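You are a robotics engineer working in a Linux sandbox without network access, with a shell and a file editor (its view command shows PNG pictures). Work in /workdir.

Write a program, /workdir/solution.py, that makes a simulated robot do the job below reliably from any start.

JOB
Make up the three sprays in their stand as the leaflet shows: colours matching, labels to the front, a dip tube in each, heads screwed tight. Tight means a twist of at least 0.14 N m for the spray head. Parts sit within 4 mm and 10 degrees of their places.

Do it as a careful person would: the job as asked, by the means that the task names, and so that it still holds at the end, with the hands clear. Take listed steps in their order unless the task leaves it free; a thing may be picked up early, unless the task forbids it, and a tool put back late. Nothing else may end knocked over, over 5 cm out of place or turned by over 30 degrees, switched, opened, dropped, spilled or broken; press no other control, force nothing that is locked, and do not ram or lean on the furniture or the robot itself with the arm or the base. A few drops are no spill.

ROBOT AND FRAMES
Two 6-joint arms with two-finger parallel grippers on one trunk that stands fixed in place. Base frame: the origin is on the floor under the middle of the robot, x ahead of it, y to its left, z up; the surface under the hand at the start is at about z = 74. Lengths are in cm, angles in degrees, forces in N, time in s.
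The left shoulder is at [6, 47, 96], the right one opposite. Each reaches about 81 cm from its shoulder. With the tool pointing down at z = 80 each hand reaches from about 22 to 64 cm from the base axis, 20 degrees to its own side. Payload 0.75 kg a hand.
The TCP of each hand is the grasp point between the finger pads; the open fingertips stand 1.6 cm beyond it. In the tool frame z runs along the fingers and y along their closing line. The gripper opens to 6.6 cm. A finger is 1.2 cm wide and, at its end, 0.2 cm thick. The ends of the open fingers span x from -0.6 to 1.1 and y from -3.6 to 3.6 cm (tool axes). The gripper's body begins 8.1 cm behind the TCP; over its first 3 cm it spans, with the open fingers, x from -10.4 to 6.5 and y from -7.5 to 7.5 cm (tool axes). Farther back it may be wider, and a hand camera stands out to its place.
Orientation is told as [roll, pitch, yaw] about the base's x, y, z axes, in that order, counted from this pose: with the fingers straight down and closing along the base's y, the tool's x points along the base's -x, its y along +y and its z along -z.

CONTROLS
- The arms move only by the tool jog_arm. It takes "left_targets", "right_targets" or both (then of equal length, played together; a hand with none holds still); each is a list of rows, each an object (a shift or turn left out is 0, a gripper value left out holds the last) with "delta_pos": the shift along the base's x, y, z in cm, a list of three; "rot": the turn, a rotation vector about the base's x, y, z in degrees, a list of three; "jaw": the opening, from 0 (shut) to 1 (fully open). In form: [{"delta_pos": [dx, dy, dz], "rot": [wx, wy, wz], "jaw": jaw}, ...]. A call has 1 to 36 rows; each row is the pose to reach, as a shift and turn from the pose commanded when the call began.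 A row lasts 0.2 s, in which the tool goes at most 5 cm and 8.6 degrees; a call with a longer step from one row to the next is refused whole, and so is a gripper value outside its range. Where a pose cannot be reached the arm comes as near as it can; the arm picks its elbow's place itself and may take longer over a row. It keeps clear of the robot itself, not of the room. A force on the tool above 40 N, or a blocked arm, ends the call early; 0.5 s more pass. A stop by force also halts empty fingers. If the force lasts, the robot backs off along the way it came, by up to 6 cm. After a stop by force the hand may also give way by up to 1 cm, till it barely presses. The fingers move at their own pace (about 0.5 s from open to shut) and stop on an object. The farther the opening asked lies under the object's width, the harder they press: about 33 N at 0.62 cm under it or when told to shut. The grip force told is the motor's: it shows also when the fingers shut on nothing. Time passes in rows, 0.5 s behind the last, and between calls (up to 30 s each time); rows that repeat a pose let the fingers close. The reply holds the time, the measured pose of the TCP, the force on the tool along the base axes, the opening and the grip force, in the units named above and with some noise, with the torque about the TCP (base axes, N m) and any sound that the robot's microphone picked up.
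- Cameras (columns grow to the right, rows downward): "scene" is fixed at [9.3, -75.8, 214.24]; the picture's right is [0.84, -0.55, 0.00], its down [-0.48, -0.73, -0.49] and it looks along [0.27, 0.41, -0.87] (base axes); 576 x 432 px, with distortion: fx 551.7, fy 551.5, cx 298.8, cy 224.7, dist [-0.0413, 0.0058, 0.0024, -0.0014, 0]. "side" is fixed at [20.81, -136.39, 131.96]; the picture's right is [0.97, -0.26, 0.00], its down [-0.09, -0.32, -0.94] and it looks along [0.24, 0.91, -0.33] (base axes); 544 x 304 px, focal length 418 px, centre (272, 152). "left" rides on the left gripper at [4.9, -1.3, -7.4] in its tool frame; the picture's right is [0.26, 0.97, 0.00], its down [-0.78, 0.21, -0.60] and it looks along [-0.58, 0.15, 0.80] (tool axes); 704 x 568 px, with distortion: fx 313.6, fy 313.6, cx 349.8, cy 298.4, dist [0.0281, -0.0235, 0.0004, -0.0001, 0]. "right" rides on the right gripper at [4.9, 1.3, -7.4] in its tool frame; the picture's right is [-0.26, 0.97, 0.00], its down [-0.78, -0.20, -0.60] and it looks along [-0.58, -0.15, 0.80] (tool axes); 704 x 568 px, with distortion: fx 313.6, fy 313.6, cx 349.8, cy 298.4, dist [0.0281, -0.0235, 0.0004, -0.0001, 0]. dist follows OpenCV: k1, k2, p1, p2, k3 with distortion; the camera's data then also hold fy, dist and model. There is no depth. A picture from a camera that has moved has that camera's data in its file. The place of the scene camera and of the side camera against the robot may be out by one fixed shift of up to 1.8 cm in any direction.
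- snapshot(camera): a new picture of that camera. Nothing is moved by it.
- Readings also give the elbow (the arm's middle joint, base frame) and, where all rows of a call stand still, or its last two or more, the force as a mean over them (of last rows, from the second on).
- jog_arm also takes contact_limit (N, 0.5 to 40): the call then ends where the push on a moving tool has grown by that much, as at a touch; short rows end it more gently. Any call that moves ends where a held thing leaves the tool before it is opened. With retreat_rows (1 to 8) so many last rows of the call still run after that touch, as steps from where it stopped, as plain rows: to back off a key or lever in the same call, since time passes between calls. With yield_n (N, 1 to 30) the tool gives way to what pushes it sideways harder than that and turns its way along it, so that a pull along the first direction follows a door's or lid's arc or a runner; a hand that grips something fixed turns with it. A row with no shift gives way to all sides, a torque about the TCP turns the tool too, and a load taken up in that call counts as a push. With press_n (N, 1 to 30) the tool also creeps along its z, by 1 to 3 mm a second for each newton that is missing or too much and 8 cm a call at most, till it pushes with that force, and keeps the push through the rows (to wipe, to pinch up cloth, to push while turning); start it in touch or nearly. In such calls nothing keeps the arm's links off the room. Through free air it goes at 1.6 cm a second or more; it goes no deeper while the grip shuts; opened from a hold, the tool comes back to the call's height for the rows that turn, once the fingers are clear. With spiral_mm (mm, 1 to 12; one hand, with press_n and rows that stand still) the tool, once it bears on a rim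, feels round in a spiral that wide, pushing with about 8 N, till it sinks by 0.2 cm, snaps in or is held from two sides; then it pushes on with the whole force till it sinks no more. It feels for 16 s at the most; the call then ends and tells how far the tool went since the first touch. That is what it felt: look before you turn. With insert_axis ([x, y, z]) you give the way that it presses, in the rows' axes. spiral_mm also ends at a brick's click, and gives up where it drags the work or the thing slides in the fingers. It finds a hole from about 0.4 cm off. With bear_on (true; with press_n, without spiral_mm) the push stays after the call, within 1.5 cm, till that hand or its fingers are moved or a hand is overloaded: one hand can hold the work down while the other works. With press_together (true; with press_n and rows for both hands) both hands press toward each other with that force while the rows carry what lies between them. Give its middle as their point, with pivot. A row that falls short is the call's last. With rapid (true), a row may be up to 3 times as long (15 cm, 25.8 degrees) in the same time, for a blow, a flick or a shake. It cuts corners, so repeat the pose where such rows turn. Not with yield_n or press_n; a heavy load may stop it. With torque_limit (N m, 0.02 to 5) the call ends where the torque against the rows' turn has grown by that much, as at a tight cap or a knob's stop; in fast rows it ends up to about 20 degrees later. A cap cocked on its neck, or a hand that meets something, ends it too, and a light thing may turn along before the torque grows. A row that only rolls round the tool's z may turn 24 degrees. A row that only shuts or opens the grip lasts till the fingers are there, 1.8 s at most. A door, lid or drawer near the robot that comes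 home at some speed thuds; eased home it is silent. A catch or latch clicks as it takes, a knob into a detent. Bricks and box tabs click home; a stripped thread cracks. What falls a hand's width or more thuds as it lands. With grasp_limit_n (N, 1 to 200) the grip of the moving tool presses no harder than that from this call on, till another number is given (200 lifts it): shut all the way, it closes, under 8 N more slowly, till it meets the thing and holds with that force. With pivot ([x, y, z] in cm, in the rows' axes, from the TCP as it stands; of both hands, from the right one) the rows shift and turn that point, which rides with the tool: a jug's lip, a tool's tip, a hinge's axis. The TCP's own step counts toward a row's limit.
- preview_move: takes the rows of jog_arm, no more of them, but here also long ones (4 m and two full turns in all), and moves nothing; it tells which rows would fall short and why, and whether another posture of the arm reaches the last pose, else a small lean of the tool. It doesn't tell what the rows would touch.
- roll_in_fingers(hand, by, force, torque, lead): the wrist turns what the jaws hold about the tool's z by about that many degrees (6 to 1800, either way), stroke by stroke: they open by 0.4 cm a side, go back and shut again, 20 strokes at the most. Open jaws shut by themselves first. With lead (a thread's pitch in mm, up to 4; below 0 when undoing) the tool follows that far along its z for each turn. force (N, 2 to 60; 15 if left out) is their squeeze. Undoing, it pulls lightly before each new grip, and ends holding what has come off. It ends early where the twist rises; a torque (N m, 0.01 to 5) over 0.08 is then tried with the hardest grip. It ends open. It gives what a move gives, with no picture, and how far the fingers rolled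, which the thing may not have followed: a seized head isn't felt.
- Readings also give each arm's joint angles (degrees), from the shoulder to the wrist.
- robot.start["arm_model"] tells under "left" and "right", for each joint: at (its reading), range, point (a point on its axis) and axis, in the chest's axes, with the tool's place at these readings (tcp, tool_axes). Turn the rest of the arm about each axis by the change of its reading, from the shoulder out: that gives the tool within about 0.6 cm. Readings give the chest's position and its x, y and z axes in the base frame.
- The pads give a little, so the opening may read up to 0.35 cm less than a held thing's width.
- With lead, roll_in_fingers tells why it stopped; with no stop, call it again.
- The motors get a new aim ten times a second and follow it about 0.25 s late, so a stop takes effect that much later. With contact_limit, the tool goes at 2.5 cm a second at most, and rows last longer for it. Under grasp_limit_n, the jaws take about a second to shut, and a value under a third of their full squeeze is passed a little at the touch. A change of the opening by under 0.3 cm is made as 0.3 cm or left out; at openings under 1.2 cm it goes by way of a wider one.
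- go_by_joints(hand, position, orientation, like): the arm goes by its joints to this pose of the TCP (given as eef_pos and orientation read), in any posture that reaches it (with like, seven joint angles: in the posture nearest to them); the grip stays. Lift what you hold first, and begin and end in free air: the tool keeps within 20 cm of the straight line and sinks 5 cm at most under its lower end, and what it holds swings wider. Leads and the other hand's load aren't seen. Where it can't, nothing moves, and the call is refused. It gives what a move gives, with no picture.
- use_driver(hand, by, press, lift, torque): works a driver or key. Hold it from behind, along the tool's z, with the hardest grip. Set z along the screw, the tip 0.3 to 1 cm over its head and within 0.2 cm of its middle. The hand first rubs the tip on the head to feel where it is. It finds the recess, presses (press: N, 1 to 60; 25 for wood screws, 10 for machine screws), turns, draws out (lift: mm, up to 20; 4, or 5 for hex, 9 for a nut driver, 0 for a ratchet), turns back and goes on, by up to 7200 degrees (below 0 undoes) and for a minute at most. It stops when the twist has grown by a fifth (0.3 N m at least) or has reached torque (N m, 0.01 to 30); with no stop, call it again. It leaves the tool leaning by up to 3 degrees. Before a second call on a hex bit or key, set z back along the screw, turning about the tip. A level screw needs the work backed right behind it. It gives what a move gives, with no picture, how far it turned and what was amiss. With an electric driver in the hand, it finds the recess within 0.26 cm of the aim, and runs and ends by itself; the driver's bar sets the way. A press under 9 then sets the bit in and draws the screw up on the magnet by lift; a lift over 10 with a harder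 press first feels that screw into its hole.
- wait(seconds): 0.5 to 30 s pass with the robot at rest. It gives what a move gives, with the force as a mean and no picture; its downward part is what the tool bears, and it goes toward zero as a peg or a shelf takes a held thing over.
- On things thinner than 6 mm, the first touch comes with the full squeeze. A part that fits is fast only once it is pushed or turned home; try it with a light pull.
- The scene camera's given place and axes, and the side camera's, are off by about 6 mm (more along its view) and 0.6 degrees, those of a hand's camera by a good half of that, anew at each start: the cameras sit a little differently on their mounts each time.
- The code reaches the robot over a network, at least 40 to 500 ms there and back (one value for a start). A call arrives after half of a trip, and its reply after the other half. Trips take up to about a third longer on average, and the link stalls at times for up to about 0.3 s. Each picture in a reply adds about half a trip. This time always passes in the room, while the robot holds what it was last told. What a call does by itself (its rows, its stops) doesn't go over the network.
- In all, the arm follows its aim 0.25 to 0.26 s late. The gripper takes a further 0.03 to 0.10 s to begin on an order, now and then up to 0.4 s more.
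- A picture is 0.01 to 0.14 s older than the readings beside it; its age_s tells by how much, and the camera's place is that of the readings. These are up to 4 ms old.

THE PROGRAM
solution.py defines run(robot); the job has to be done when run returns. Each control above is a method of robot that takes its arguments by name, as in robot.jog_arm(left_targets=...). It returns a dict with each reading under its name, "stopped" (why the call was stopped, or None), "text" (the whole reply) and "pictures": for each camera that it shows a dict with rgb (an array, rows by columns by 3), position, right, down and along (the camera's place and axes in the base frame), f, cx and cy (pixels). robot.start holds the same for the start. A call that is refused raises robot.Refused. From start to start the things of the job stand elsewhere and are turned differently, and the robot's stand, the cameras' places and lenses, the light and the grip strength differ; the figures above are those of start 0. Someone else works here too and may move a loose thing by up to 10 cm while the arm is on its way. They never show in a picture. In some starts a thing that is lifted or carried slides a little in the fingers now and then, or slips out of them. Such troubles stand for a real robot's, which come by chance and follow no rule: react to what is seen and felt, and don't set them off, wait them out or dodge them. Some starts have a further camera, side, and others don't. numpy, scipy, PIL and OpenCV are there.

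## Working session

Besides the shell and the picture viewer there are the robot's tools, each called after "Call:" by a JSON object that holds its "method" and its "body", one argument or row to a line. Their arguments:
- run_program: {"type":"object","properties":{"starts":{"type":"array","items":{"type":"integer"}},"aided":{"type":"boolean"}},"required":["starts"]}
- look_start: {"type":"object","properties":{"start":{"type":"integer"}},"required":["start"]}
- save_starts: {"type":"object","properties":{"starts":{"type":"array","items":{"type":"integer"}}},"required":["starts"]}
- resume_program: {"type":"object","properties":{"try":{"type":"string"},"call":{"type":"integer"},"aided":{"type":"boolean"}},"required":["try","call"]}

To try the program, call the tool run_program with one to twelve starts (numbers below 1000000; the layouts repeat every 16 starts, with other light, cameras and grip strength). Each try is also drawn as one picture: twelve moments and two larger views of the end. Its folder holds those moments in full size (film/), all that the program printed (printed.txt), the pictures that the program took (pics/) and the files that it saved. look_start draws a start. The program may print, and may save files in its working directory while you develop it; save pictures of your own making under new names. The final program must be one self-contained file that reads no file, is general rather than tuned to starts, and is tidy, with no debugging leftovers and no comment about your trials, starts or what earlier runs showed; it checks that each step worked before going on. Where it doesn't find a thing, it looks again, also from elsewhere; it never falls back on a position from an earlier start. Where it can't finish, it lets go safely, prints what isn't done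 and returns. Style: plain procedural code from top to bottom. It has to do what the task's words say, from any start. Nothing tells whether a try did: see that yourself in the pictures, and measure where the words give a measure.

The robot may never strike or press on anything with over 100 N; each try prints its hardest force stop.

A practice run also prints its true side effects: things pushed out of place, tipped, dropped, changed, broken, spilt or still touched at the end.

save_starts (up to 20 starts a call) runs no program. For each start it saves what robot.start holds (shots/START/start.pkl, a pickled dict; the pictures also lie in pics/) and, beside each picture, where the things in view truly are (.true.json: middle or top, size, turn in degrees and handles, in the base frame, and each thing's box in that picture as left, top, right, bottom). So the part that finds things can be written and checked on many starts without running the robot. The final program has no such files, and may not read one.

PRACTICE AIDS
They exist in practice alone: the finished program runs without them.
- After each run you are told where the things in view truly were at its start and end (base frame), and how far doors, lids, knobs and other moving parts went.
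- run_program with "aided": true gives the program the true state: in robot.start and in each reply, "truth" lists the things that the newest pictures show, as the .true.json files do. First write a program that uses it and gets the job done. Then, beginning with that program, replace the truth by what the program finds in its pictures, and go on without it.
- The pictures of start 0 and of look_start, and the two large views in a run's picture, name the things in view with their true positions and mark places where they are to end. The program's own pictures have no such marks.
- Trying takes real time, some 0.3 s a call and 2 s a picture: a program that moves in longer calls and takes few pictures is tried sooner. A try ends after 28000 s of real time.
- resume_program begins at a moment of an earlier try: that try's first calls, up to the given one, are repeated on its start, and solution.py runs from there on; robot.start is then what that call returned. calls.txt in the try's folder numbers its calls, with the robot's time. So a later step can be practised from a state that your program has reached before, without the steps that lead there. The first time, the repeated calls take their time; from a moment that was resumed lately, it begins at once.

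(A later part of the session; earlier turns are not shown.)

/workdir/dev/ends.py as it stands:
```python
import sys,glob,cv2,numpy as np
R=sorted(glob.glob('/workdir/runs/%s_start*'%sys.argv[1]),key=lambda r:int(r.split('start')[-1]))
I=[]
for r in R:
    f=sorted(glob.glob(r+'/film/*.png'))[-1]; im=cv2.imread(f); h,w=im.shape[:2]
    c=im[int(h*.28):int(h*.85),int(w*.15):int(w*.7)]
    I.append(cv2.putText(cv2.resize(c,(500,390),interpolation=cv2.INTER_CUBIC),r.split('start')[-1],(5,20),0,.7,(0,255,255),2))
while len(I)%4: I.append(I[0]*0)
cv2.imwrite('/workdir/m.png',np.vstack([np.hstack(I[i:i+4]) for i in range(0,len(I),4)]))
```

Call:
{"method": "run_program", "body": {
  "starts": [508,525,542,559,604,621,638,655,716,733,750,767]
}}

```text
start 508: the program ran to its end; ended at 1047 s after 714 calls; force stops 0; side effects: none; picture: runs/036_start508/film.png
truly, at the start (base frame, cm): spray stand middle [47.4, -6.4, 76.1], turned -94.0 degrees; refill bottle middle [47.0, 16.2, 81.9], turned -116.0 degrees; dip tube middle [53.5, 32.1, 82.0], turned 86.0 degrees; refill bottle middle [40.7, 33.4, 81.9], turned 2.0 degrees; dip tube middle [53.0, 24.6, 82.0], turned 86.0 degrees; refill bottle middle [43.9, 25.4, 81.9], turned 1.0 degrees; dip tube middle [52.8, 17.4, 82.0], turned 86.0 degrees; spray head middle [36.5, -46.1, 79.7], turned -8.0 degrees; spray head middle [38.5, -31.1, 79.7], turned -8.0 degrees; spray head middle [39.5, -38.9, 79.7], turned -8.0 degrees; spray head board middle [39.3, -38.8, 75.7], turned -98.0 degrees; bottle and tube board middle [47.7, 25.1, 77.0], turned -94.0 degrees
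truly, at the end (base frame, cm): spray stand middle [29.3, -10.0, 76.1], turned -94.0 degrees; refill bottle middle [30.0, 1.1, 82.3], turned -99.0 degrees; dip tube middle [29.9, 1.1, 83.4], turned -52.0 degrees; refill bottle middle [29.3, -9.9, 82.3], turned -100.0 degrees; dip tube middle [28.4, -21.2, 83.4], turned -105.0 degrees; refill bottle middle [28.5, -21.1, 82.3], turned -100.0 degrees; dip tube middle [29.2, -9.9, 83.4], turned 118.0 degrees; spray head middle [30.1, 1.9, 91.3], turned -96.0 degrees; spray head middle [29.3, -9.1, 91.3], turned -94.0 degrees; spray head middle [28.6, -20.3, 91.3], turned -96.0 degrees; spray head board middle [39.2, -38.9, 75.7], turned -98.0 degrees; bottle and tube board middle [47.7, 25.1, 77.0], turned -94.0 degrees
The three sprays are made up.

start 525: the program ran to its end; ended at 1149 s after 673 calls; force stops 0; side effects: none; picture: runs/036_start525/film.png
truly, at the start (base frame, cm): spray stand middle [42.4, -6.0, 76.1], turned -94.0 degrees; refill bottle middle [35.2, 15.4, 81.9], turned -95.0 degrees; dip tube middle [47.1, 31.2, 82.0], turned 86.0 degrees; refill bottle middle [40.0, 34.9, 81.9], turned 140.0 degrees; dip tube middle [46.6, 23.7, 82.0], turned 86.0 degrees; refill bottle middle [37.4, 24.5, 81.9], turned 1.0 degrees; dip tube middle [46.3, 16.5, 82.0], turned 86.0 degrees; spray head middle [37.8, -47.1, 79.7], turned 17.0 degrees; spray head middle [33.5, -32.5, 79.7], turned 17.0 degrees; spray head middle [37.6, -39.2, 79.7], turned 17.0 degrees; bottle and tube board middle [41.2, 24.2, 77.0], turned -94.0 degrees
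truly, at the end (base frame, cm): spray stand middle [28.9, -8.7, 76.1], turned -100.0 degrees; refill bottle middle [30.8, 2.3, 82.3], turned -105.0 degrees; dip tube middle [30.8, 2.3, 83.4], turned -94.0 degrees; refill bottle middle [28.9, -8.7, 82.3], turned -105.0 degrees; dip tube middle [28.9, -8.8, 83.4], turned -41.0 degrees; refill bottle middle [27.0, -19.7, 82.3], turned -105.0 degrees; dip tube middle [26.9, -19.6, 83.4], turned 66.0 degrees; spray head middle [30.9, 3.2, 91.3], turned -99.0 degrees; spray head middle [29.0, -7.9, 91.3], turned -98.0 degrees; spray head middle [27.2, -18.8, 91.3], turned -100.0 degrees; spray head board middle [37.4, -39.2, 75.7], turned -73.0 degrees; bottle and tube board middle [41.2, 24.2, 77.0], turned -94.0 degrees; spray leaflet middle [65.1, -44.3, 87.3], turned -100.0 degrees
The three sprays are made up.

start 542: the program ran to its end; ended at 1251 s after 731 calls; force stops 0; side effects: none; picture: runs/036_start542/film.png
truly, at the start (base frame, cm): spray stand middle [45.7, -2.3, 76.1], turned 14.0 degrees; refill bottle middle [35.3, 19.7, 81.9], turned -13.0 degrees; dip tube middle [42.7, 35.7, 82.0], turned 97.0 degrees; refill bottle middle [31.1, 38.4, 81.9], turned -157.0 degrees; dip tube middle [43.6, 28.3, 82.0], turned 97.0 degrees; refill bottle middle [33.1, 31.0, 81.9], turned 98.0 degrees; dip tube middle [44.7, 21.1, 82.0], turned 97.0 degrees; spray head middle [39.6, -39.1, 79.7], turned 18.0 degrees; spray head middle [34.9, -24.6, 79.7], turned 18.0 degrees; spray head middle [39.2, -31.2, 79.7], turned 18.0 degrees; bottle and tube board middle [38.2, 27.8, 77.0], turned -83.0 degrees; spray head board middle [39.0, -31.3, 75.7], turned -72.0 degrees
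truly, at the end (base frame, cm): spray stand middle [36.6, -8.3, 76.1], turned -33.0 degrees; refill bottle middle [27.1, -2.3, 82.3], turned -38.0 degrees; dip tube middle [27.2, -2.2, 83.4], turned 4.0 degrees; refill bottle middle [36.6, -8.3, 82.3], turned -38.0 degrees; dip tube middle [36.7, -8.3, 83.4], turned -37.0 degrees; refill bottle middle [46.0, -14.3, 82.3], turned -38.0 degrees; dip tube middle [46.0, -14.3, 83.4], turned -29.0 degrees; spray head middle [26.4, -1.8, 91.3], turned -34.0 degrees; spray head middle [35.9, -7.8, 91.3], turned -36.0 degrees; spray head middle [45.3, -13.8, 91.3], turned -36.0 degrees; spray head board middle [38.9, -31.3, 75.7], turned -72.0 degrees; bottle and tube board middle [38.2, 27.8, 77.0], turned -83.0 degrees
The three sprays are made up.

start 559: the program ran to its end; ended at 1110 s after 794 calls; force stops 0; side effects: none; picture: runs/036_start559/film.png
truly, at the start (base frame, cm): spray stand middle [42.5, -7.5, 76.1], turned -97.0 degrees; refill bottle middle [33.2, 13.5, 81.9], turned -127.0 degrees; dip tube middle [47.3, 30.1, 82.0], turned 83.0 degrees; refill bottle middle [41.2, 33.0, 81.9], turned 173.0 degrees; dip tube middle [46.4, 22.7, 82.0], turned 83.0 degrees; refill bottle middle [39.3, 23.7, 81.9], turned -59.0 degrees; dip tube middle [45.8, 15.4, 82.0], turned 83.0 degrees; spray head middle [32.5, -51.6, 79.7], turned -9.0 degrees; spray head middle [35.0, -36.6, 79.7], turned -9.0 degrees; spray head middle [35.8, -44.5, 79.7], turned -9.0 degrees; bottle and tube board middle [41.1, 23.4, 77.0], turned -97.0 degrees
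truly, at the end (base frame, cm): spray stand middle [28.8, -10.0, 76.1], turned -103.0 degrees; refill bottle middle [31.2, 0.9, 82.3], turned -108.0 degrees; dip tube middle [31.1, 0.9, 83.4], turned -98.0 degrees; refill bottle middle [28.8, -10.0, 82.3], turned -108.0 degrees; dip tube middle [28.7, -10.0, 83.4], turned 93.0 degrees; refill bottle middle [26.3, -20.9, 82.3], turned -108.0 degrees; dip tube middle [26.4, -20.8, 83.4], turned 52.0 degrees; spray head middle [31.4, 1.7, 91.3], turned -106.0 degrees; spray head middle [29.0, -9.1, 91.3], turned -105.0 degrees; spray head middle [26.5, -20.0, 91.3], turned -104.0 degrees; spray head board middle [35.6, -44.4, 75.7], turned -100.0 degrees; spray leaflet middle [62.2, -39.3, 87.3], turned -106.0 degrees; bottle and tube board middle [41.0, 23.5, 77.0], turned -96.0 degrees
The three sprays are made up.

start 604: the program ran to its end; ended at 1217 s after 740 calls; force stops 0; side effects: none; picture: runs/036_start604/film.png
truly, at the start (base frame, cm): spray stand middle [47.4, -6.4, 76.1], turned -94.0 degrees; refill bottle middle [47.0, 16.2, 81.9], turned -116.0 degrees; dip tube middle [53.6, 32.1, 82.0], turned 86.0 degrees; refill bottle middle [40.7, 33.4, 81.9], turned 2.0 degrees; dip tube middle [53.0, 24.6, 82.0], turned 86.0 degrees; refill bottle middle [43.9, 25.3, 81.9], turned 1.0 degrees; dip tube middle [52.8, 17.3, 82.0], turned 86.0 degrees; spray head middle [36.4, -46.1, 79.7], turned -8.0 degrees; spray head middle [38.5, -31.1, 79.7], turned -8.0 degrees; spray head middle [39.4, -38.9, 79.7], turned -8.0 degrees; bottle and tube board middle [47.7, 25.1, 77.0], turned -94.0 degrees; spray head board middle [39.3, -38.9, 75.7], turned -98.0 degrees
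truly, at the end (base frame, cm): spray stand middle [29.2, -9.7, 76.1], turned -95.0 degrees; refill bottle middle [30.1, 1.4, 82.3], turned -100.0 degrees; dip tube middle [30.0, 1.4, 83.4], turned -56.0 degrees; refill bottle middle [29.2, -9.6, 82.3], turned -100.0 degrees; dip tube middle [28.2, -20.8, 83.4], turned -99.0 degrees; refill bottle middle [28.3, -20.8, 82.3], turned -100.0 degrees; dip tube middle [29.1, -9.7, 83.4], turned 64.0 degrees; spray head middle [30.2, 2.2, 91.3], turned -98.0 degrees; spray head middle [29.3, -8.8, 91.3], turned -97.0 degrees; spray head middle [28.4, -19.9, 91.3], turned -96.0 degrees; spray head board middle [39.2, -38.9, 75.7], turned -98.0 degrees; bottle and tube board middle [47.7, 25.1, 77.0], turned -94.0 degrees
The three sprays are made up.

start 621: the program ran to its end; ended at 1296 s after 842 calls; force stops 0; side effects: none; picture: runs/036_start621/film.png
truly, at the start (base frame, cm): spray stand middle [42.4, -6.0, 76.1], turned -94.0 degrees; refill bottle middle [35.2, 15.5, 81.9], turned -95.0 degrees; dip tube middle [47.1, 31.2, 82.0], turned 86.0 degrees; refill bottle middle [40.0, 35.0, 81.9], turned 140.0 degrees; dip tube middle [46.6, 23.7, 82.0], turned 86.0 degrees; refill bottle middle [37.4, 24.5, 81.9], turned 1.0 degrees; dip tube middle [46.3, 16.5, 82.0], turned 86.0 degrees; spray head middle [37.8, -47.0, 79.7], turned 17.0 degrees; spray head middle [33.5, -32.5, 79.7], turned 17.0 degrees; spray head middle [37.6, -39.2, 79.7], turned 17.0 degrees; bottle and tube board middle [41.2, 24.2, 77.0], turned -94.0 degrees; spray head board middle [37.4, -39.2, 75.7], turned -73.0 degrees
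truly, at the end (base frame, cm): spray stand middle [29.1, -9.1, 76.1], turned -98.0 degrees; refill bottle middle [30.7, 2.0, 82.3], turned -103.0 degrees; dip tube middle [29.0, -9.0, 83.4], turned -84.0 degrees; refill bottle middle [29.1, -9.0, 82.3], turned -104.0 degrees; dip tube middle [30.7, 2.0, 83.4], turned -161.0 degrees; refill bottle middle [27.5, -20.1, 82.3], turned -104.0 degrees; dip tube middle [27.5, -20.1, 83.4], turned 71.0 degrees; spray head middle [30.8, 2.9, 91.3], turned -100.0 degrees; spray head middle [29.3, -8.2, 91.3], turned -100.0 degrees; spray head middle [27.7, -19.3, 91.3], turned -99.0 degrees; spray head board middle [37.4, -39.2, 75.7], turned -73.0 degrees; bottle and tube board middle [41.2, 24.2, 77.0], turned -94.0 degrees; spray leaflet middle [65.1, -44.3, 87.3], turned -100.0 degrees
Trouble: the dip tube 3 is not to be seen
Trouble: the dip tube 3 is not to be seen
Trouble: the dip tube 3 is not to be seen
Trouble: the dip tube 3 is not to be seen
Trouble: the dip tube 1 is not where it was
The three sprays are made up.

start 638: the program ran to its end; ended at 1081 s after 769 calls; force stops 0; side effects: none; picture: runs/036_start638/film.png
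truly, at the start (base frame, cm): spray stand middle [45.7, -2.3, 76.1], turned 14.0 degrees; refill bottle middle [35.3, 19.7, 81.9], turned -13.0 degrees; dip tube middle [42.7, 35.8, 82.0], turned 97.0 degrees; refill bottle middle [31.1, 38.4, 81.9], turned -157.0 degrees; dip tube middle [43.6, 28.3, 82.0], turned 97.0 degrees; refill bottle middle [33.1, 31.0, 81.9], turned 98.0 degrees; dip tube middle [44.7, 21.1, 82.0], turned 97.0 degrees; spray head middle [39.6, -39.1, 79.7], turned 18.0 degrees; spray head middle [34.9, -24.6, 79.7], turned 18.0 degrees; spray head middle [39.2, -31.2, 79.7], turned 18.0 degrees; bottle and tube board middle [38.2, 27.8, 77.0], turned -83.0 degrees; spray head board middle [39.0, -31.3, 75.7], turned -72.0 degrees
truly, at the end (base frame, cm): spray stand middle [37.1, -10.2, 76.1], turned -21.0 degrees; refill bottle middle [26.6, -6.2, 82.3], turned -26.0 degrees; dip tube middle [26.5, -6.2, 83.4], turned -27.0 degrees; refill bottle middle [37.1, -10.2, 82.3], turned -27.0 degrees; dip tube middle [37.0, -10.3, 83.4], turned -5.0 degrees; refill bottle middle [47.5, -14.2, 82.3], turned -27.0 degrees; dip tube middle [47.6, -14.2, 83.4], turned 137.0 degrees; spray head middle [25.8, -5.8, 91.3], turned -24.0 degrees; spray head middle [36.3, -9.9, 91.3], turned -22.0 degrees; spray head middle [46.7, -13.8, 91.3], turned -22.0 degrees; spray head board middle [39.0, -31.3, 75.7], turned -72.0 degrees; bottle and tube board middle [38.2, 27.8, 77.0], turned -83.0 degrees
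The three sprays are made up.

start 655: the program ran to its end; ended at 1195 s after 684 calls; force stops 0; side effects: none; picture: runs/036_start655/film.png
truly, at the start (base frame, cm): spray stand middle [42.5, -7.4, 76.1], turned -97.0 degrees; refill bottle middle [33.2, 13.5, 81.9], turned -127.0 degrees; dip tube middle [47.3, 30.1, 82.0], turned 83.0 degrees; refill bottle middle [41.2, 33.0, 81.9], turned 173.0 degrees; dip tube middle [46.4, 22.7, 82.0], turned 83.0 degrees; refill bottle middle [39.3, 23.7, 81.9], turned -59.0 degrees; dip tube middle [45.8, 15.5, 82.0], turned 83.0 degrees; spray head middle [32.6, -51.6, 79.7], turned -9.0 degrees; spray head middle [35.0, -36.6, 79.7], turned -9.0 degrees; spray head middle [35.8, -44.4, 79.7], turned -9.0 degrees; bottle and tube board middle [41.1, 23.4, 77.0], turned -97.0 degrees
truly, at the end (base frame, cm): spray stand middle [28.8, -10.1, 76.1], turned -104.0 degrees; refill bottle middle [31.4, 0.8, 82.3], turned -109.0 degrees; dip tube middle [31.4, 0.7, 83.4], turned -83.0 degrees; refill bottle middle [28.8, -10.2, 82.3], turned -109.0 degrees; dip tube middle [28.8, -10.1, 83.4], turned 74.0 degrees; refill bottle middle [26.2, -20.9, 82.3], turned -109.0 degrees; dip tube middle [26.1, -20.8, 83.4], turned 63.0 degrees; spray head middle [31.7, 1.6, 91.3], turned -105.0 degrees; spray head middle [29.0, -9.3, 91.3], turned -106.0 degrees; spray head middle [26.4, -20.1, 91.3], turned -103.0 degrees; spray head board middle [35.5, -44.5, 75.7], turned -99.0 degrees; spray leaflet middle [62.2, -39.3, 87.3], turned -106.0 degrees; bottle and tube board middle [41.1, 23.4, 77.0], turned -97.0 degrees
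The three sprays are made up.

start 716: the program ran to its end; ended at 1266 s after 700 calls; force stops 0; side effects: none; picture: runs/036_start716/film.png
truly, at the start (base frame, cm): spray stand middle [47.4, -6.4, 76.1], turned -94.0 degrees; refill bottle middle [47.0, 16.2, 81.9], turned -116.0 degrees; dip tube middle [53.6, 32.1, 82.0], turned 86.0 degrees; refill bottle middle [40.7, 33.4, 81.9], turned 2.0 degrees; dip tube middle [53.0, 24.6, 82.0], turned 86.0 degrees; refill bottle middle [43.9, 25.3, 81.9], turned 1.0 degrees; dip tube middle [52.8, 17.3, 82.0], turned 86.0 degrees; spray head middle [36.4, -46.1, 79.7], turned -8.0 degrees; spray head middle [38.5, -31.1, 79.7], turned -8.0 degrees; spray head middle [39.4, -38.9, 79.7], turned -8.0 degrees; spray head board middle [39.3, -38.9, 75.7], turned -98.0 degrees; bottle and tube board middle [47.7, 25.1, 77.0], turned -94.0 degrees
truly, at the end (base frame, cm): spray stand middle [27.6, -9.1, 76.1], turned -94.0 degrees; refill bottle middle [28.5, 2.0, 82.3], turned -100.0 degrees; dip tube middle [27.7, -9.1, 83.4], turned -31.0 degrees; refill bottle middle [27.6, -9.1, 82.3], turned -100.0 degrees; dip tube middle [28.5, 2.0, 83.4], turned 29.0 degrees; refill bottle middle [26.8, -20.2, 82.3], turned -100.0 degrees; dip tube middle [26.7, -20.3, 83.4], turned 73.0 degrees; spray head middle [28.6, 2.9, 91.3], turned -97.0 degrees; spray head middle [27.7, -8.2, 91.3], turned -97.0 degrees; spray head middle [26.8, -19.4, 91.3], turned -95.0 degrees; spray head board middle [39.3, -38.9, 75.7], turned -98.0 degrees; bottle and tube board middle [47.6, 25.1, 77.0], turned -94.0 degrees
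The three sprays are made up.

start 733: the program ran to its end; ended at 998 s after 666 calls; force stops 0; side effects: none; picture: runs/036_start733/film.png
truly, at the start (base frame, cm): spray stand middle [42.4, -6.0, 76.1], turned -94.0 degrees; refill bottle middle [35.2, 15.5, 81.9], turned -95.0 degrees; dip tube middle [47.1, 31.2, 82.0], turned 86.0 degrees; refill bottle middle [40.0, 35.0, 81.9], turned 140.0 degrees; dip tube middle [46.6, 23.7, 82.0], turned 86.0 degrees; refill bottle middle [37.4, 24.5, 81.9], turned 1.0 degrees; dip tube middle [46.3, 16.5, 82.0], turned 86.0 degrees; spray head middle [37.8, -47.0, 79.7], turned 17.0 degrees; spray head middle [33.5, -32.5, 79.7], turned 17.0 degrees; spray head middle [37.6, -39.2, 79.7], turned 17.0 degrees; bottle and tube board middle [41.2, 24.2, 77.0], turned -94.0 degrees; spray head board middle [37.4, -39.2, 75.7], turned -73.0 degrees
truly, at the end (base frame, cm): spray stand middle [29.2, -8.9, 76.1], turned -98.0 degrees; refill bottle middle [30.7, 2.3, 82.3], turned -103.0 degrees; dip tube middle [30.7, 2.2, 83.4], turned -122.0 degrees; refill bottle middle [29.2, -8.8, 82.3], turned -104.0 degrees; dip tube middle [29.3, -8.9, 83.4], turned 61.0 degrees; refill bottle middle [27.7, -19.9, 82.3], turned -104.0 degrees; dip tube middle [27.6, -20.0, 83.4], turned 65.0 degrees; spray head middle [30.9, 3.1, 91.3], turned -105.0 degrees; spray head middle [29.3, -7.9, 91.3], turned -98.0 degrees; spray head middle [27.8, -19.1, 91.3], turned -100.0 degrees; spray head board middle [37.4, -39.2, 75.7], turned -73.0 degrees; bottle and tube board middle [41.2, 24.2, 77.0], turned -94.0 degrees; spray leaflet middle [65.1, -44.3, 87.3], turned -100.0 degrees
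The three sprays are made up.

start 750: the program ran to its end; ended at 1202 s after 757 calls; force stops 0; side effects: none; picture: runs/036_start750/film.png
truly, at the start (base frame, cm): spray stand middle [45.7, -2.3, 76.1], turned 14.0 degrees; refill bottle middle [35.3, 19.7, 81.9], turned -13.0 degrees; dip tube middle [42.7, 35.8, 82.0], turned 97.0 degrees; refill bottle middle [31.1, 38.4, 81.9], turned -157.0 degrees; dip tube middle [43.6, 28.3, 82.0], turned 97.0 degrees; refill bottle middle [33.1, 31.0, 81.9], turned 98.0 degrees; dip tube middle [44.7, 21.1, 82.0], turned 97.0 degrees; spray head middle [39.6, -39.1, 79.7], turned 18.0 degrees; spray head middle [34.9, -24.6, 79.7], turned 18.0 degrees; spray head middle [39.2, -31.2, 79.7], turned 18.0 degrees; bottle and tube board middle [38.2, 27.8, 77.0], turned -83.0 degrees; spray head board middle [39.0, -31.3, 75.7], turned -72.0 degrees
truly, at the end (base frame, cm): spray stand middle [33.7, -4.9, 76.1], turned -27.0 degrees; refill bottle middle [23.7, 0.2, 82.3], turned -33.0 degrees; dip tube middle [23.6, 0.1, 83.4], turned -45.0 degrees; refill bottle middle [33.7, -4.9, 82.3], turned -33.0 degrees; dip tube middle [33.8, -4.9, 83.4], turned -52.0 degrees; refill bottle middle [43.8, -10.0, 82.3], turned -33.0 degrees; dip tube middle [43.9, -10.0, 83.4], turned 141.0 degrees; spray head middle [23.0, 0.6, 91.3], turned -30.0 degrees; spray head middle [33.0, -4.5, 91.3], turned -30.0 degrees; spray head middle [43.0, -9.6, 91.3], turned -28.0 degrees; spray head board middle [39.0, -31.4, 75.7], turned -72.0 degrees; bottle and tube board middle [38.2, 27.8, 77.0], turned -83.0 degrees
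The three sprays are made up.

start 767: the program ran to its end; ended at 1103 s after 741 calls; force stops 0; side effects: none; picture: runs/036_start767/film.png
truly, at the start (base frame, cm): spray stand middle [42.5, -7.5, 76.1], turned -97.0 degrees; refill bottle middle [33.2, 13.5, 81.9], turned -127.0 degrees; dip tube middle [47.3, 30.1, 82.0], turned 83.0 degrees; refill bottle middle [41.2, 33.0, 81.9], turned 173.0 degrees; dip tube middle [46.4, 22.7, 82.0], turned 83.0 degrees; refill bottle middle [39.3, 23.7, 81.9], turned -59.0 degrees; dip tube middle [45.8, 15.4, 82.0], turned 83.0 degrees; spray head middle [32.5, -51.6, 79.7], turned -9.0 degrees; spray head middle [35.0, -36.6, 79.7], turned -9.0 degrees; spray head middle [35.8, -44.5, 79.7], turned -9.0 degrees; bottle and tube board middle [41.1, 23.4, 77.0], turned -97.0 degrees; spray head board middle [35.6, -44.4, 75.7], turned -99.0 degrees; spray leaflet middle [62.2, -39.3, 87.3], turned -106.0 degrees
truly, at the end (base frame, cm): spray stand middle [28.6, -9.9, 76.1], turned -101.0 degrees; refill bottle middle [30.7, 1.1, 82.3], turned -106.0 degrees; dip tube middle [30.7, 1.0, 83.4], turned -12.0 degrees; refill bottle middle [28.6, -9.9, 82.3], turned -107.0 degrees; dip tube middle [28.6, -9.8, 83.4], turned 78.0 degrees; refill bottle middle [26.5, -20.8, 82.3], turned -106.0 degrees; dip tube middle [26.5, -20.8, 83.4], turned 83.0 degrees; spray head middle [30.9, 1.9, 91.3], turned -102.0 degrees; spray head middle [28.8, -9.0, 91.3], turned -103.0 degrees; spray head middle [26.7, -20.0, 91.3], turned -102.0 degrees; spray head board middle [35.5, -44.5, 75.7], turned -100.0 degrees; bottle and tube board middle [41.1, 23.4, 77.0], turned -97.0 degrees; spray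 leaflet middle [62.2, -39.3, 87.3], turned -106.0 degrees
The three sprays are made up.
```

```bash
cd /workdir && python3 dev/ends.py 036 && cmp solution.py final_d.py && echo same && grep -n "did not come up" -B14 -A3 solution.py | head -60
```

```text
same
1443-
1444-
1445-def pick(hand, name, hold, grip):
1446-    grasp(hand, name, hold, grip)
1447-    parent = nodes[name]["parent"]
1448-    height, (x, y, z) = world(hand)[2, 3] + rise(name, parent), world(name)[:3, 3]
1449-    if in_socket(name) or hold == "head" and not parent and z > TABLE + 1.5:
1450-        state["posts"].append(part(box((x - 1.2, x + 1.2), (y - 1.2, y + 1.2), (TABLE, TABLE + POSTS[hold])), None))
1451-    reparent(name, hand)
1452-    nodes[name].update(turned=0.0, way=1, tight=False)
1453-    loosen(name, 1.5, 0.15)
1454-    if hold == "head" and parent:
1455-        unthread(hand, name)
1456-    if slide(hand, shift(z=height - world(hand)[2, 3]) @ world(hand), 1.5) or not is_holding(hand, name):
1457:        raise Trouble("the %s did not come up with the hand" % name)
1458-    look(hand)
1459-
1460-
```

View /workdir/m.png

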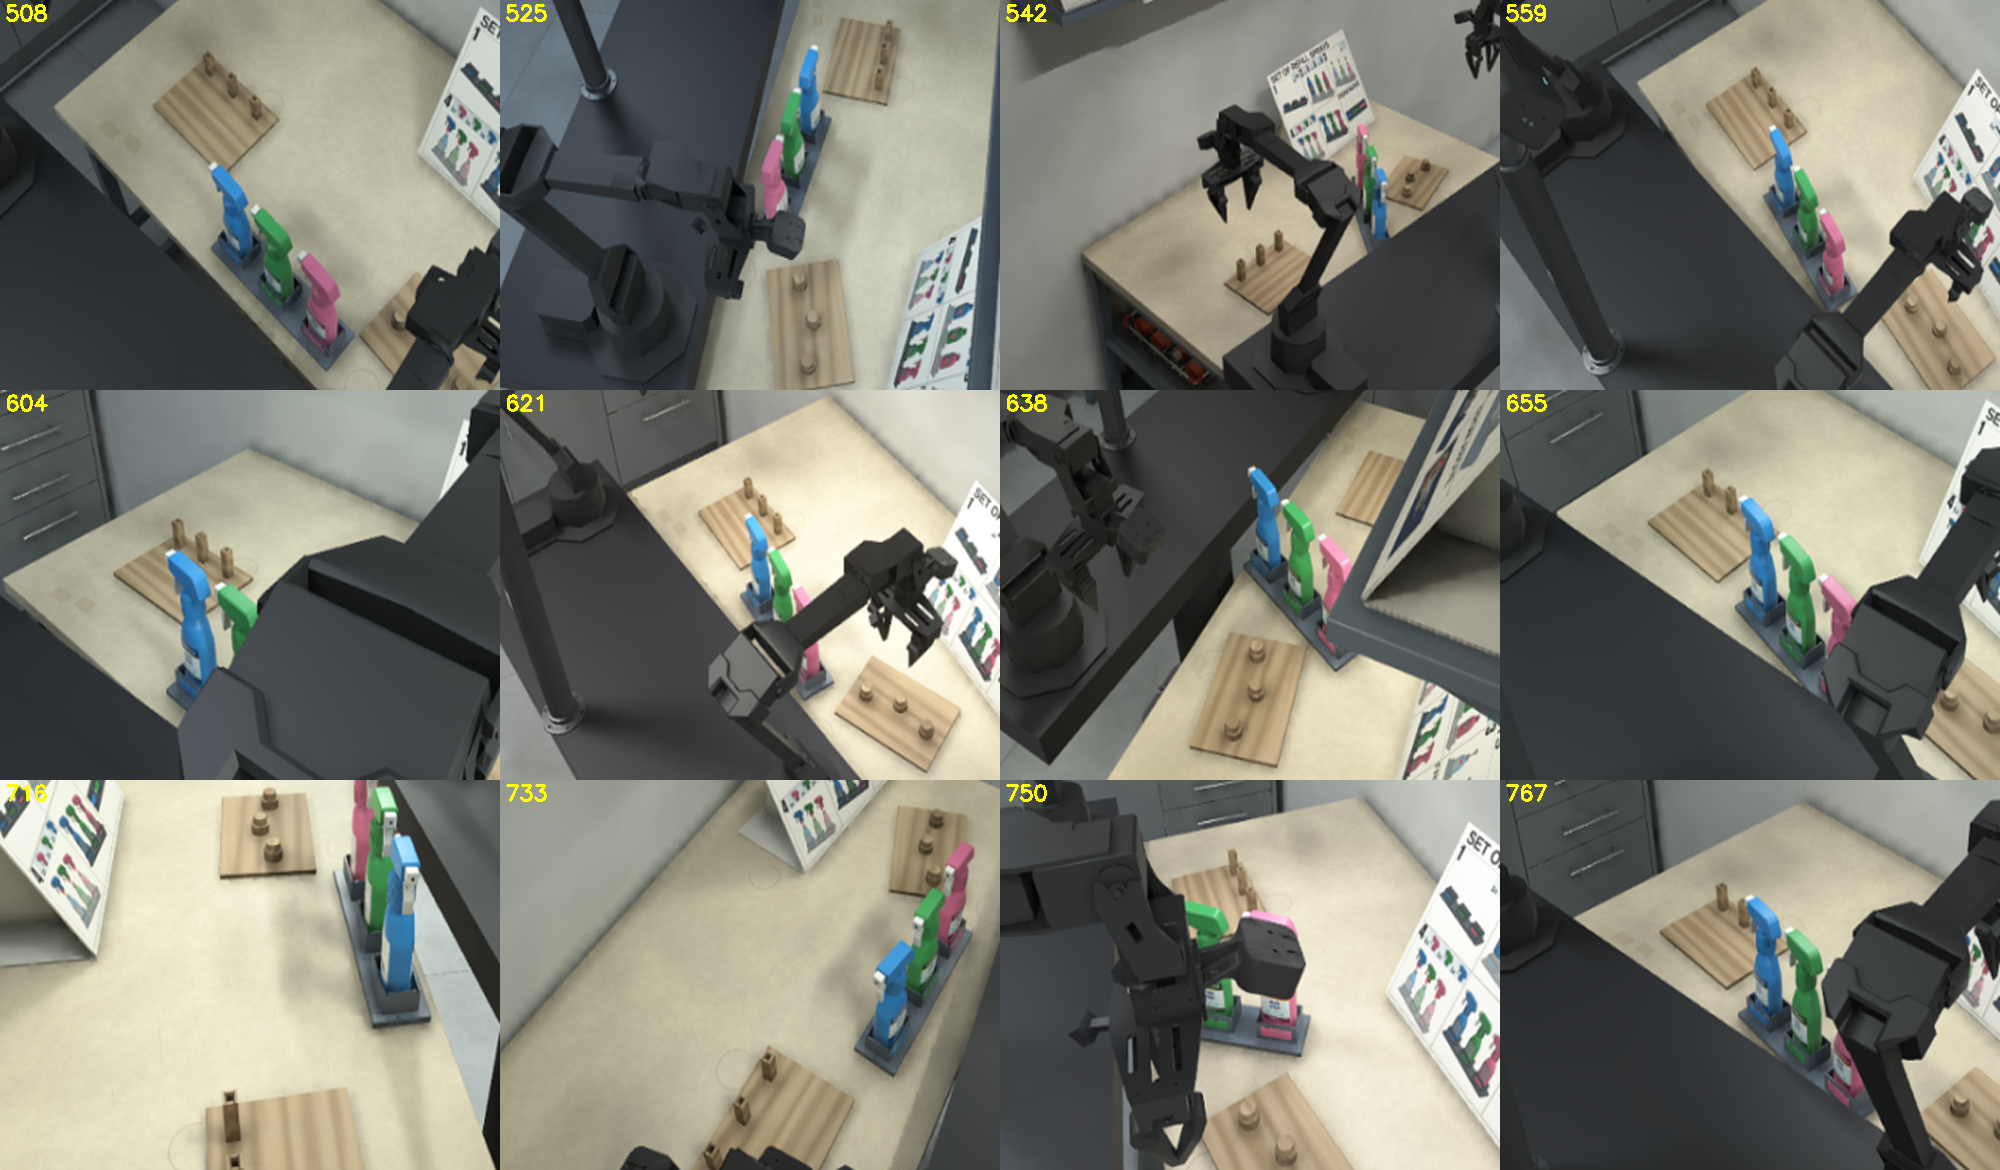

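View /workdir/runs/036_start621/film.png

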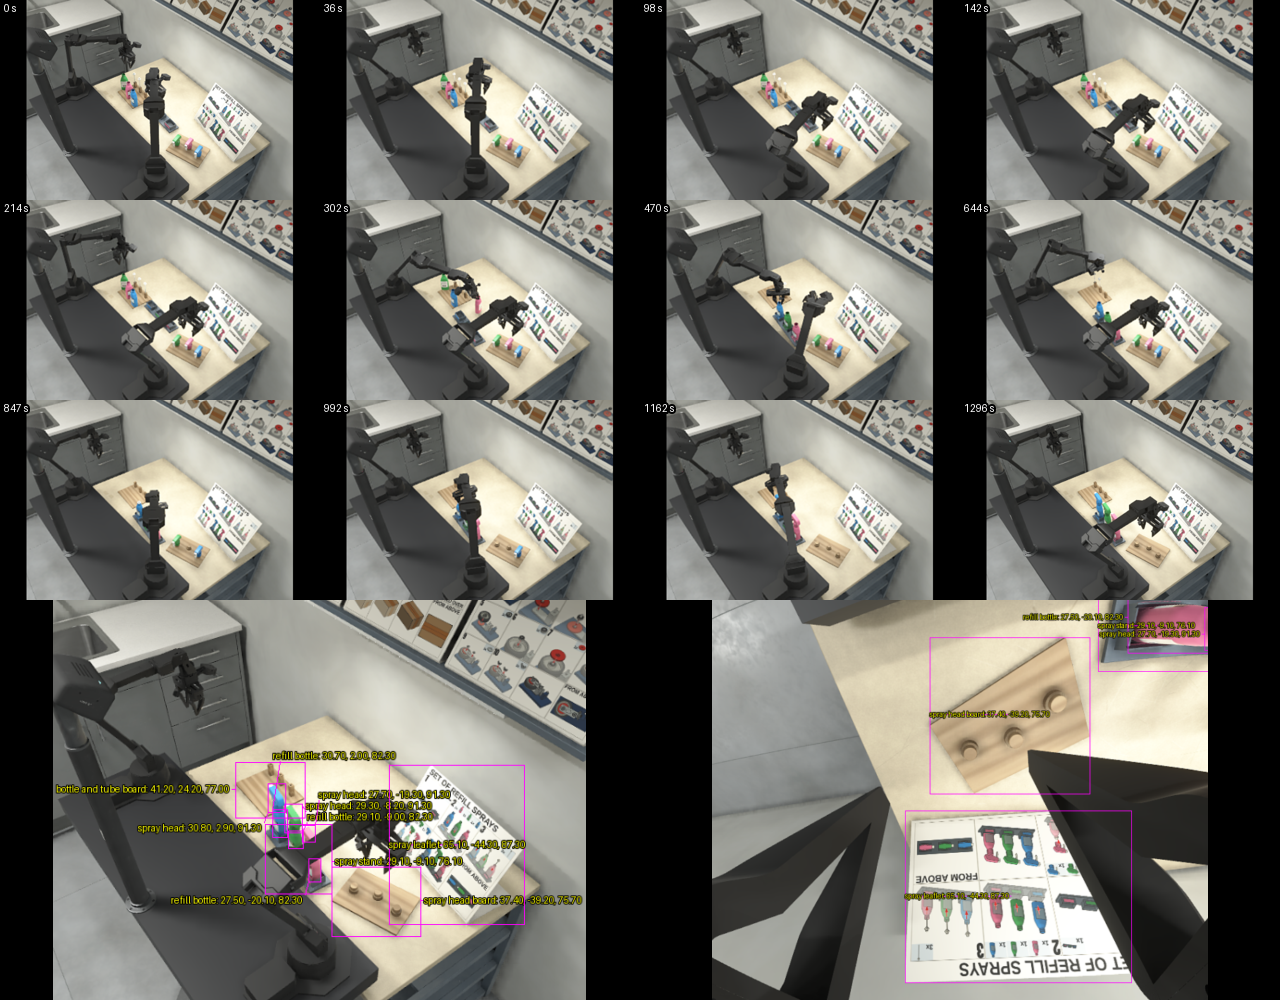

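View /workdir/runs/035_start304/film.png

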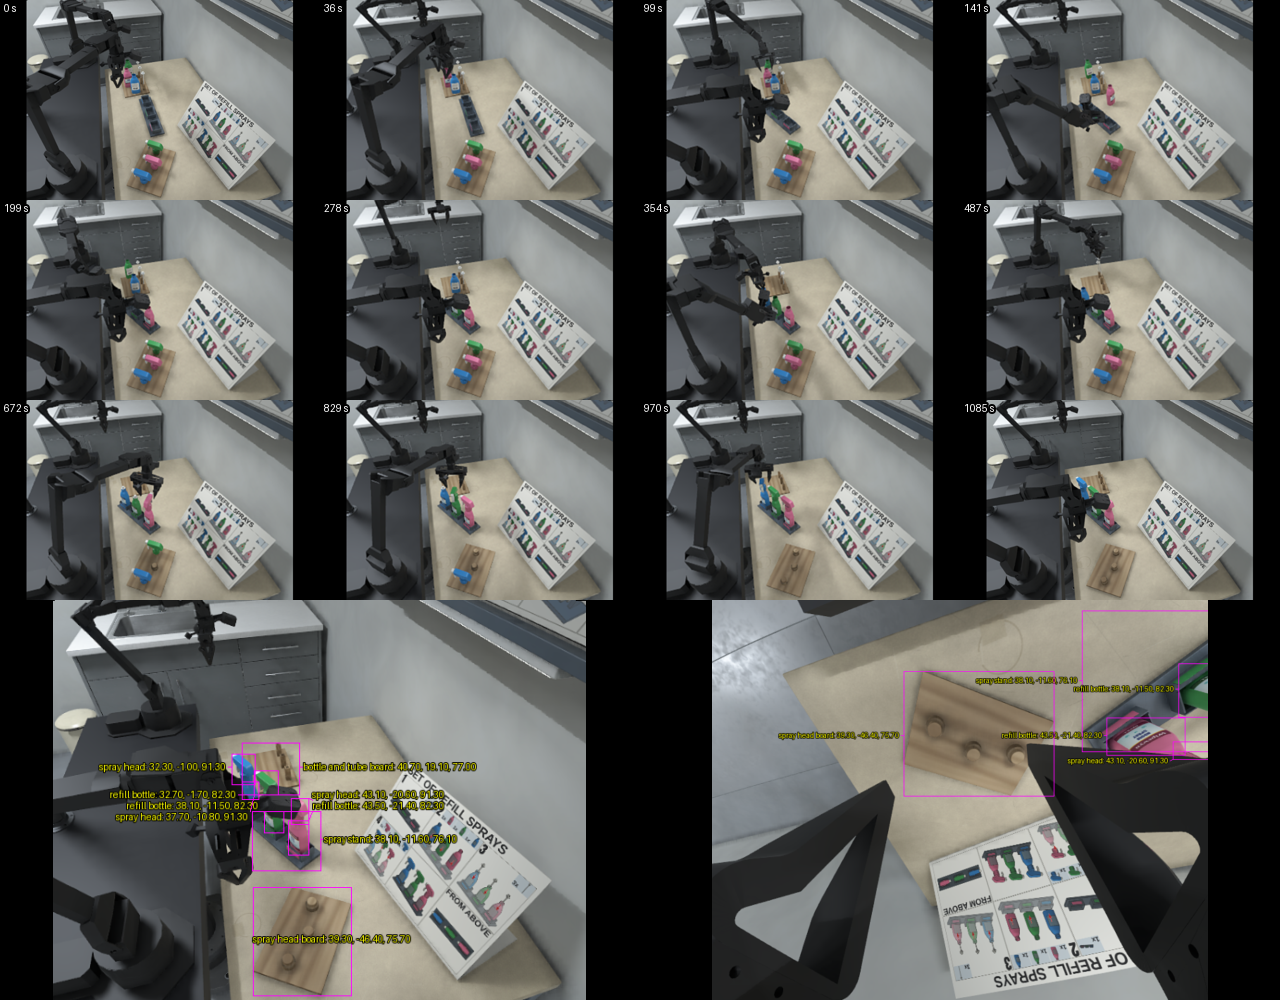

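View /workdir/runs/035_start321/film.png

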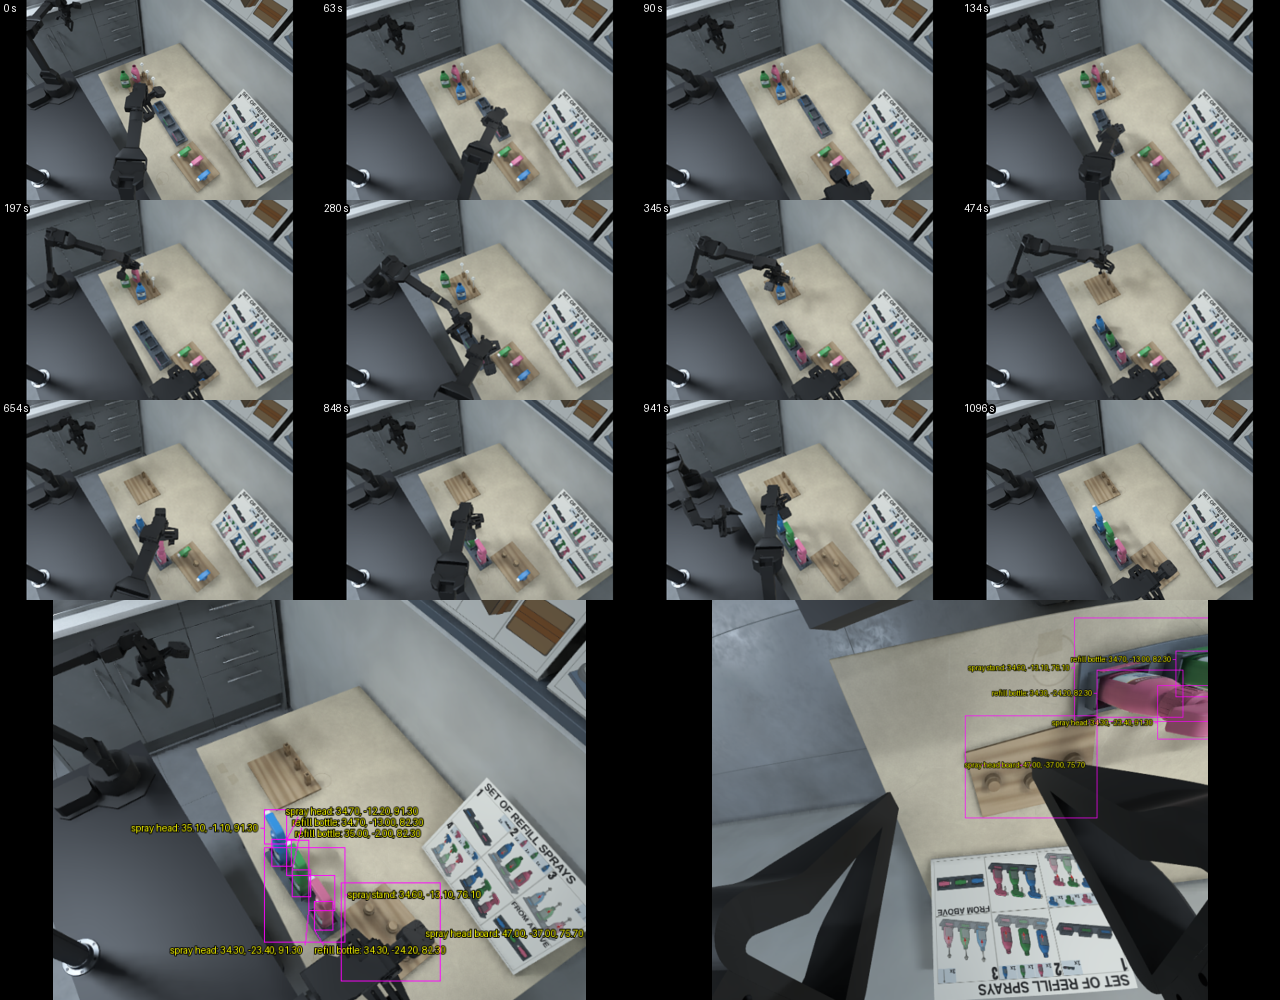

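```bash
cd /workdir && cmp solution.py final_d.py && echo same && awk '$2>255 && $2<345' runs/035_start304/calls.txt | tr '\n' ';' | cut -c1-2500; echo; python3 - <<'E'
import glob,cv2,numpy as np
def sheet(run,lo,hi,cam,out,cols=5):
    F=sorted(glob.glob('runs/%s/pics/*_%s.png'%(run,cam)),key=lambda f:int(f.split('/')[-1].split('_')[0]))
    F=[f for f in F if lo<=int(f.split('/')[-1].split('_')[0])<=hi][:20]
    print(run,len(F))
    if not F: return
    I=[cv2.putText(cv2.resize(cv2.imread(f),(384,310)),f.split('/')[-1],(5,20),0,.6,(0,0,255),2) for f in F]
    while len(I)%cols: I.append(I[0]*0)
    cv2.imwrite(out,np.vstack([np.hstack(I[i:i+cols]) for i in range(0,len(I),cols)]))
sheet('035_start304',195,290,'left','m.png')
sheet('036_start621',0,210,'left','m2.png')
E
```

```text
same
165 261.4 s jog_arm;166 263.5 s jog_arm;167 264.7 s wait;168 264.9 s snapshot;169 266.5 s jog_arm;170 267.6 s wait;171 267.8 s snapshot;172 269.5 s jog_arm;173 271.6 s jog_arm;174 272.8 s wait;175 274.4 s jog_arm;176 277.8 s jog_arm;177 278.9 s wait;178 279.1 s snapshot;179 281.5 s jog_arm;180 282.7 s wait;181 282.9 s snapshot;182 284.9 s jog_arm;183 286.1 s wait;184 286.2 s snapshot;185 288.9 s jog_arm;186 290.0 s wait;187 290.2 s snapshot;188 293.0 s jog_arm;189 296.1 s jog_arm;190 297.3 s wait;191 297.5 s snapshot;192 300.5 s jog_arm;193 301.7 s wait;194 301.9 s snapshot;195 303.7 s jog_arm;196 304.9 s wait;197 305.1 s snapshot;198 306.9 s jog_arm;199 308.1 s wait;200 308.2 s snapshot;201 315.6 s jog_arm;202 318.5 s jog_arm;203 319.7 s wait;204 319.9 s snapshot;205 321.1 s jog_arm;206 322.3 s wait;207 322.5 s snapshot;208 324.4 s jog_arm;209 325.9 s jog_arm;210 327.0 s wait;211 327.2 s snapshot;212 335.3 s jog_arm;213 336.5 s wait;214 336.7 s snapshot;215 340.8 s jog_arm;216 342.0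 s wait;217 342.2 s snapshot;218 343.6 s wait;219 343.8 s snapshot;

035_start304 17
036_start621 20
```

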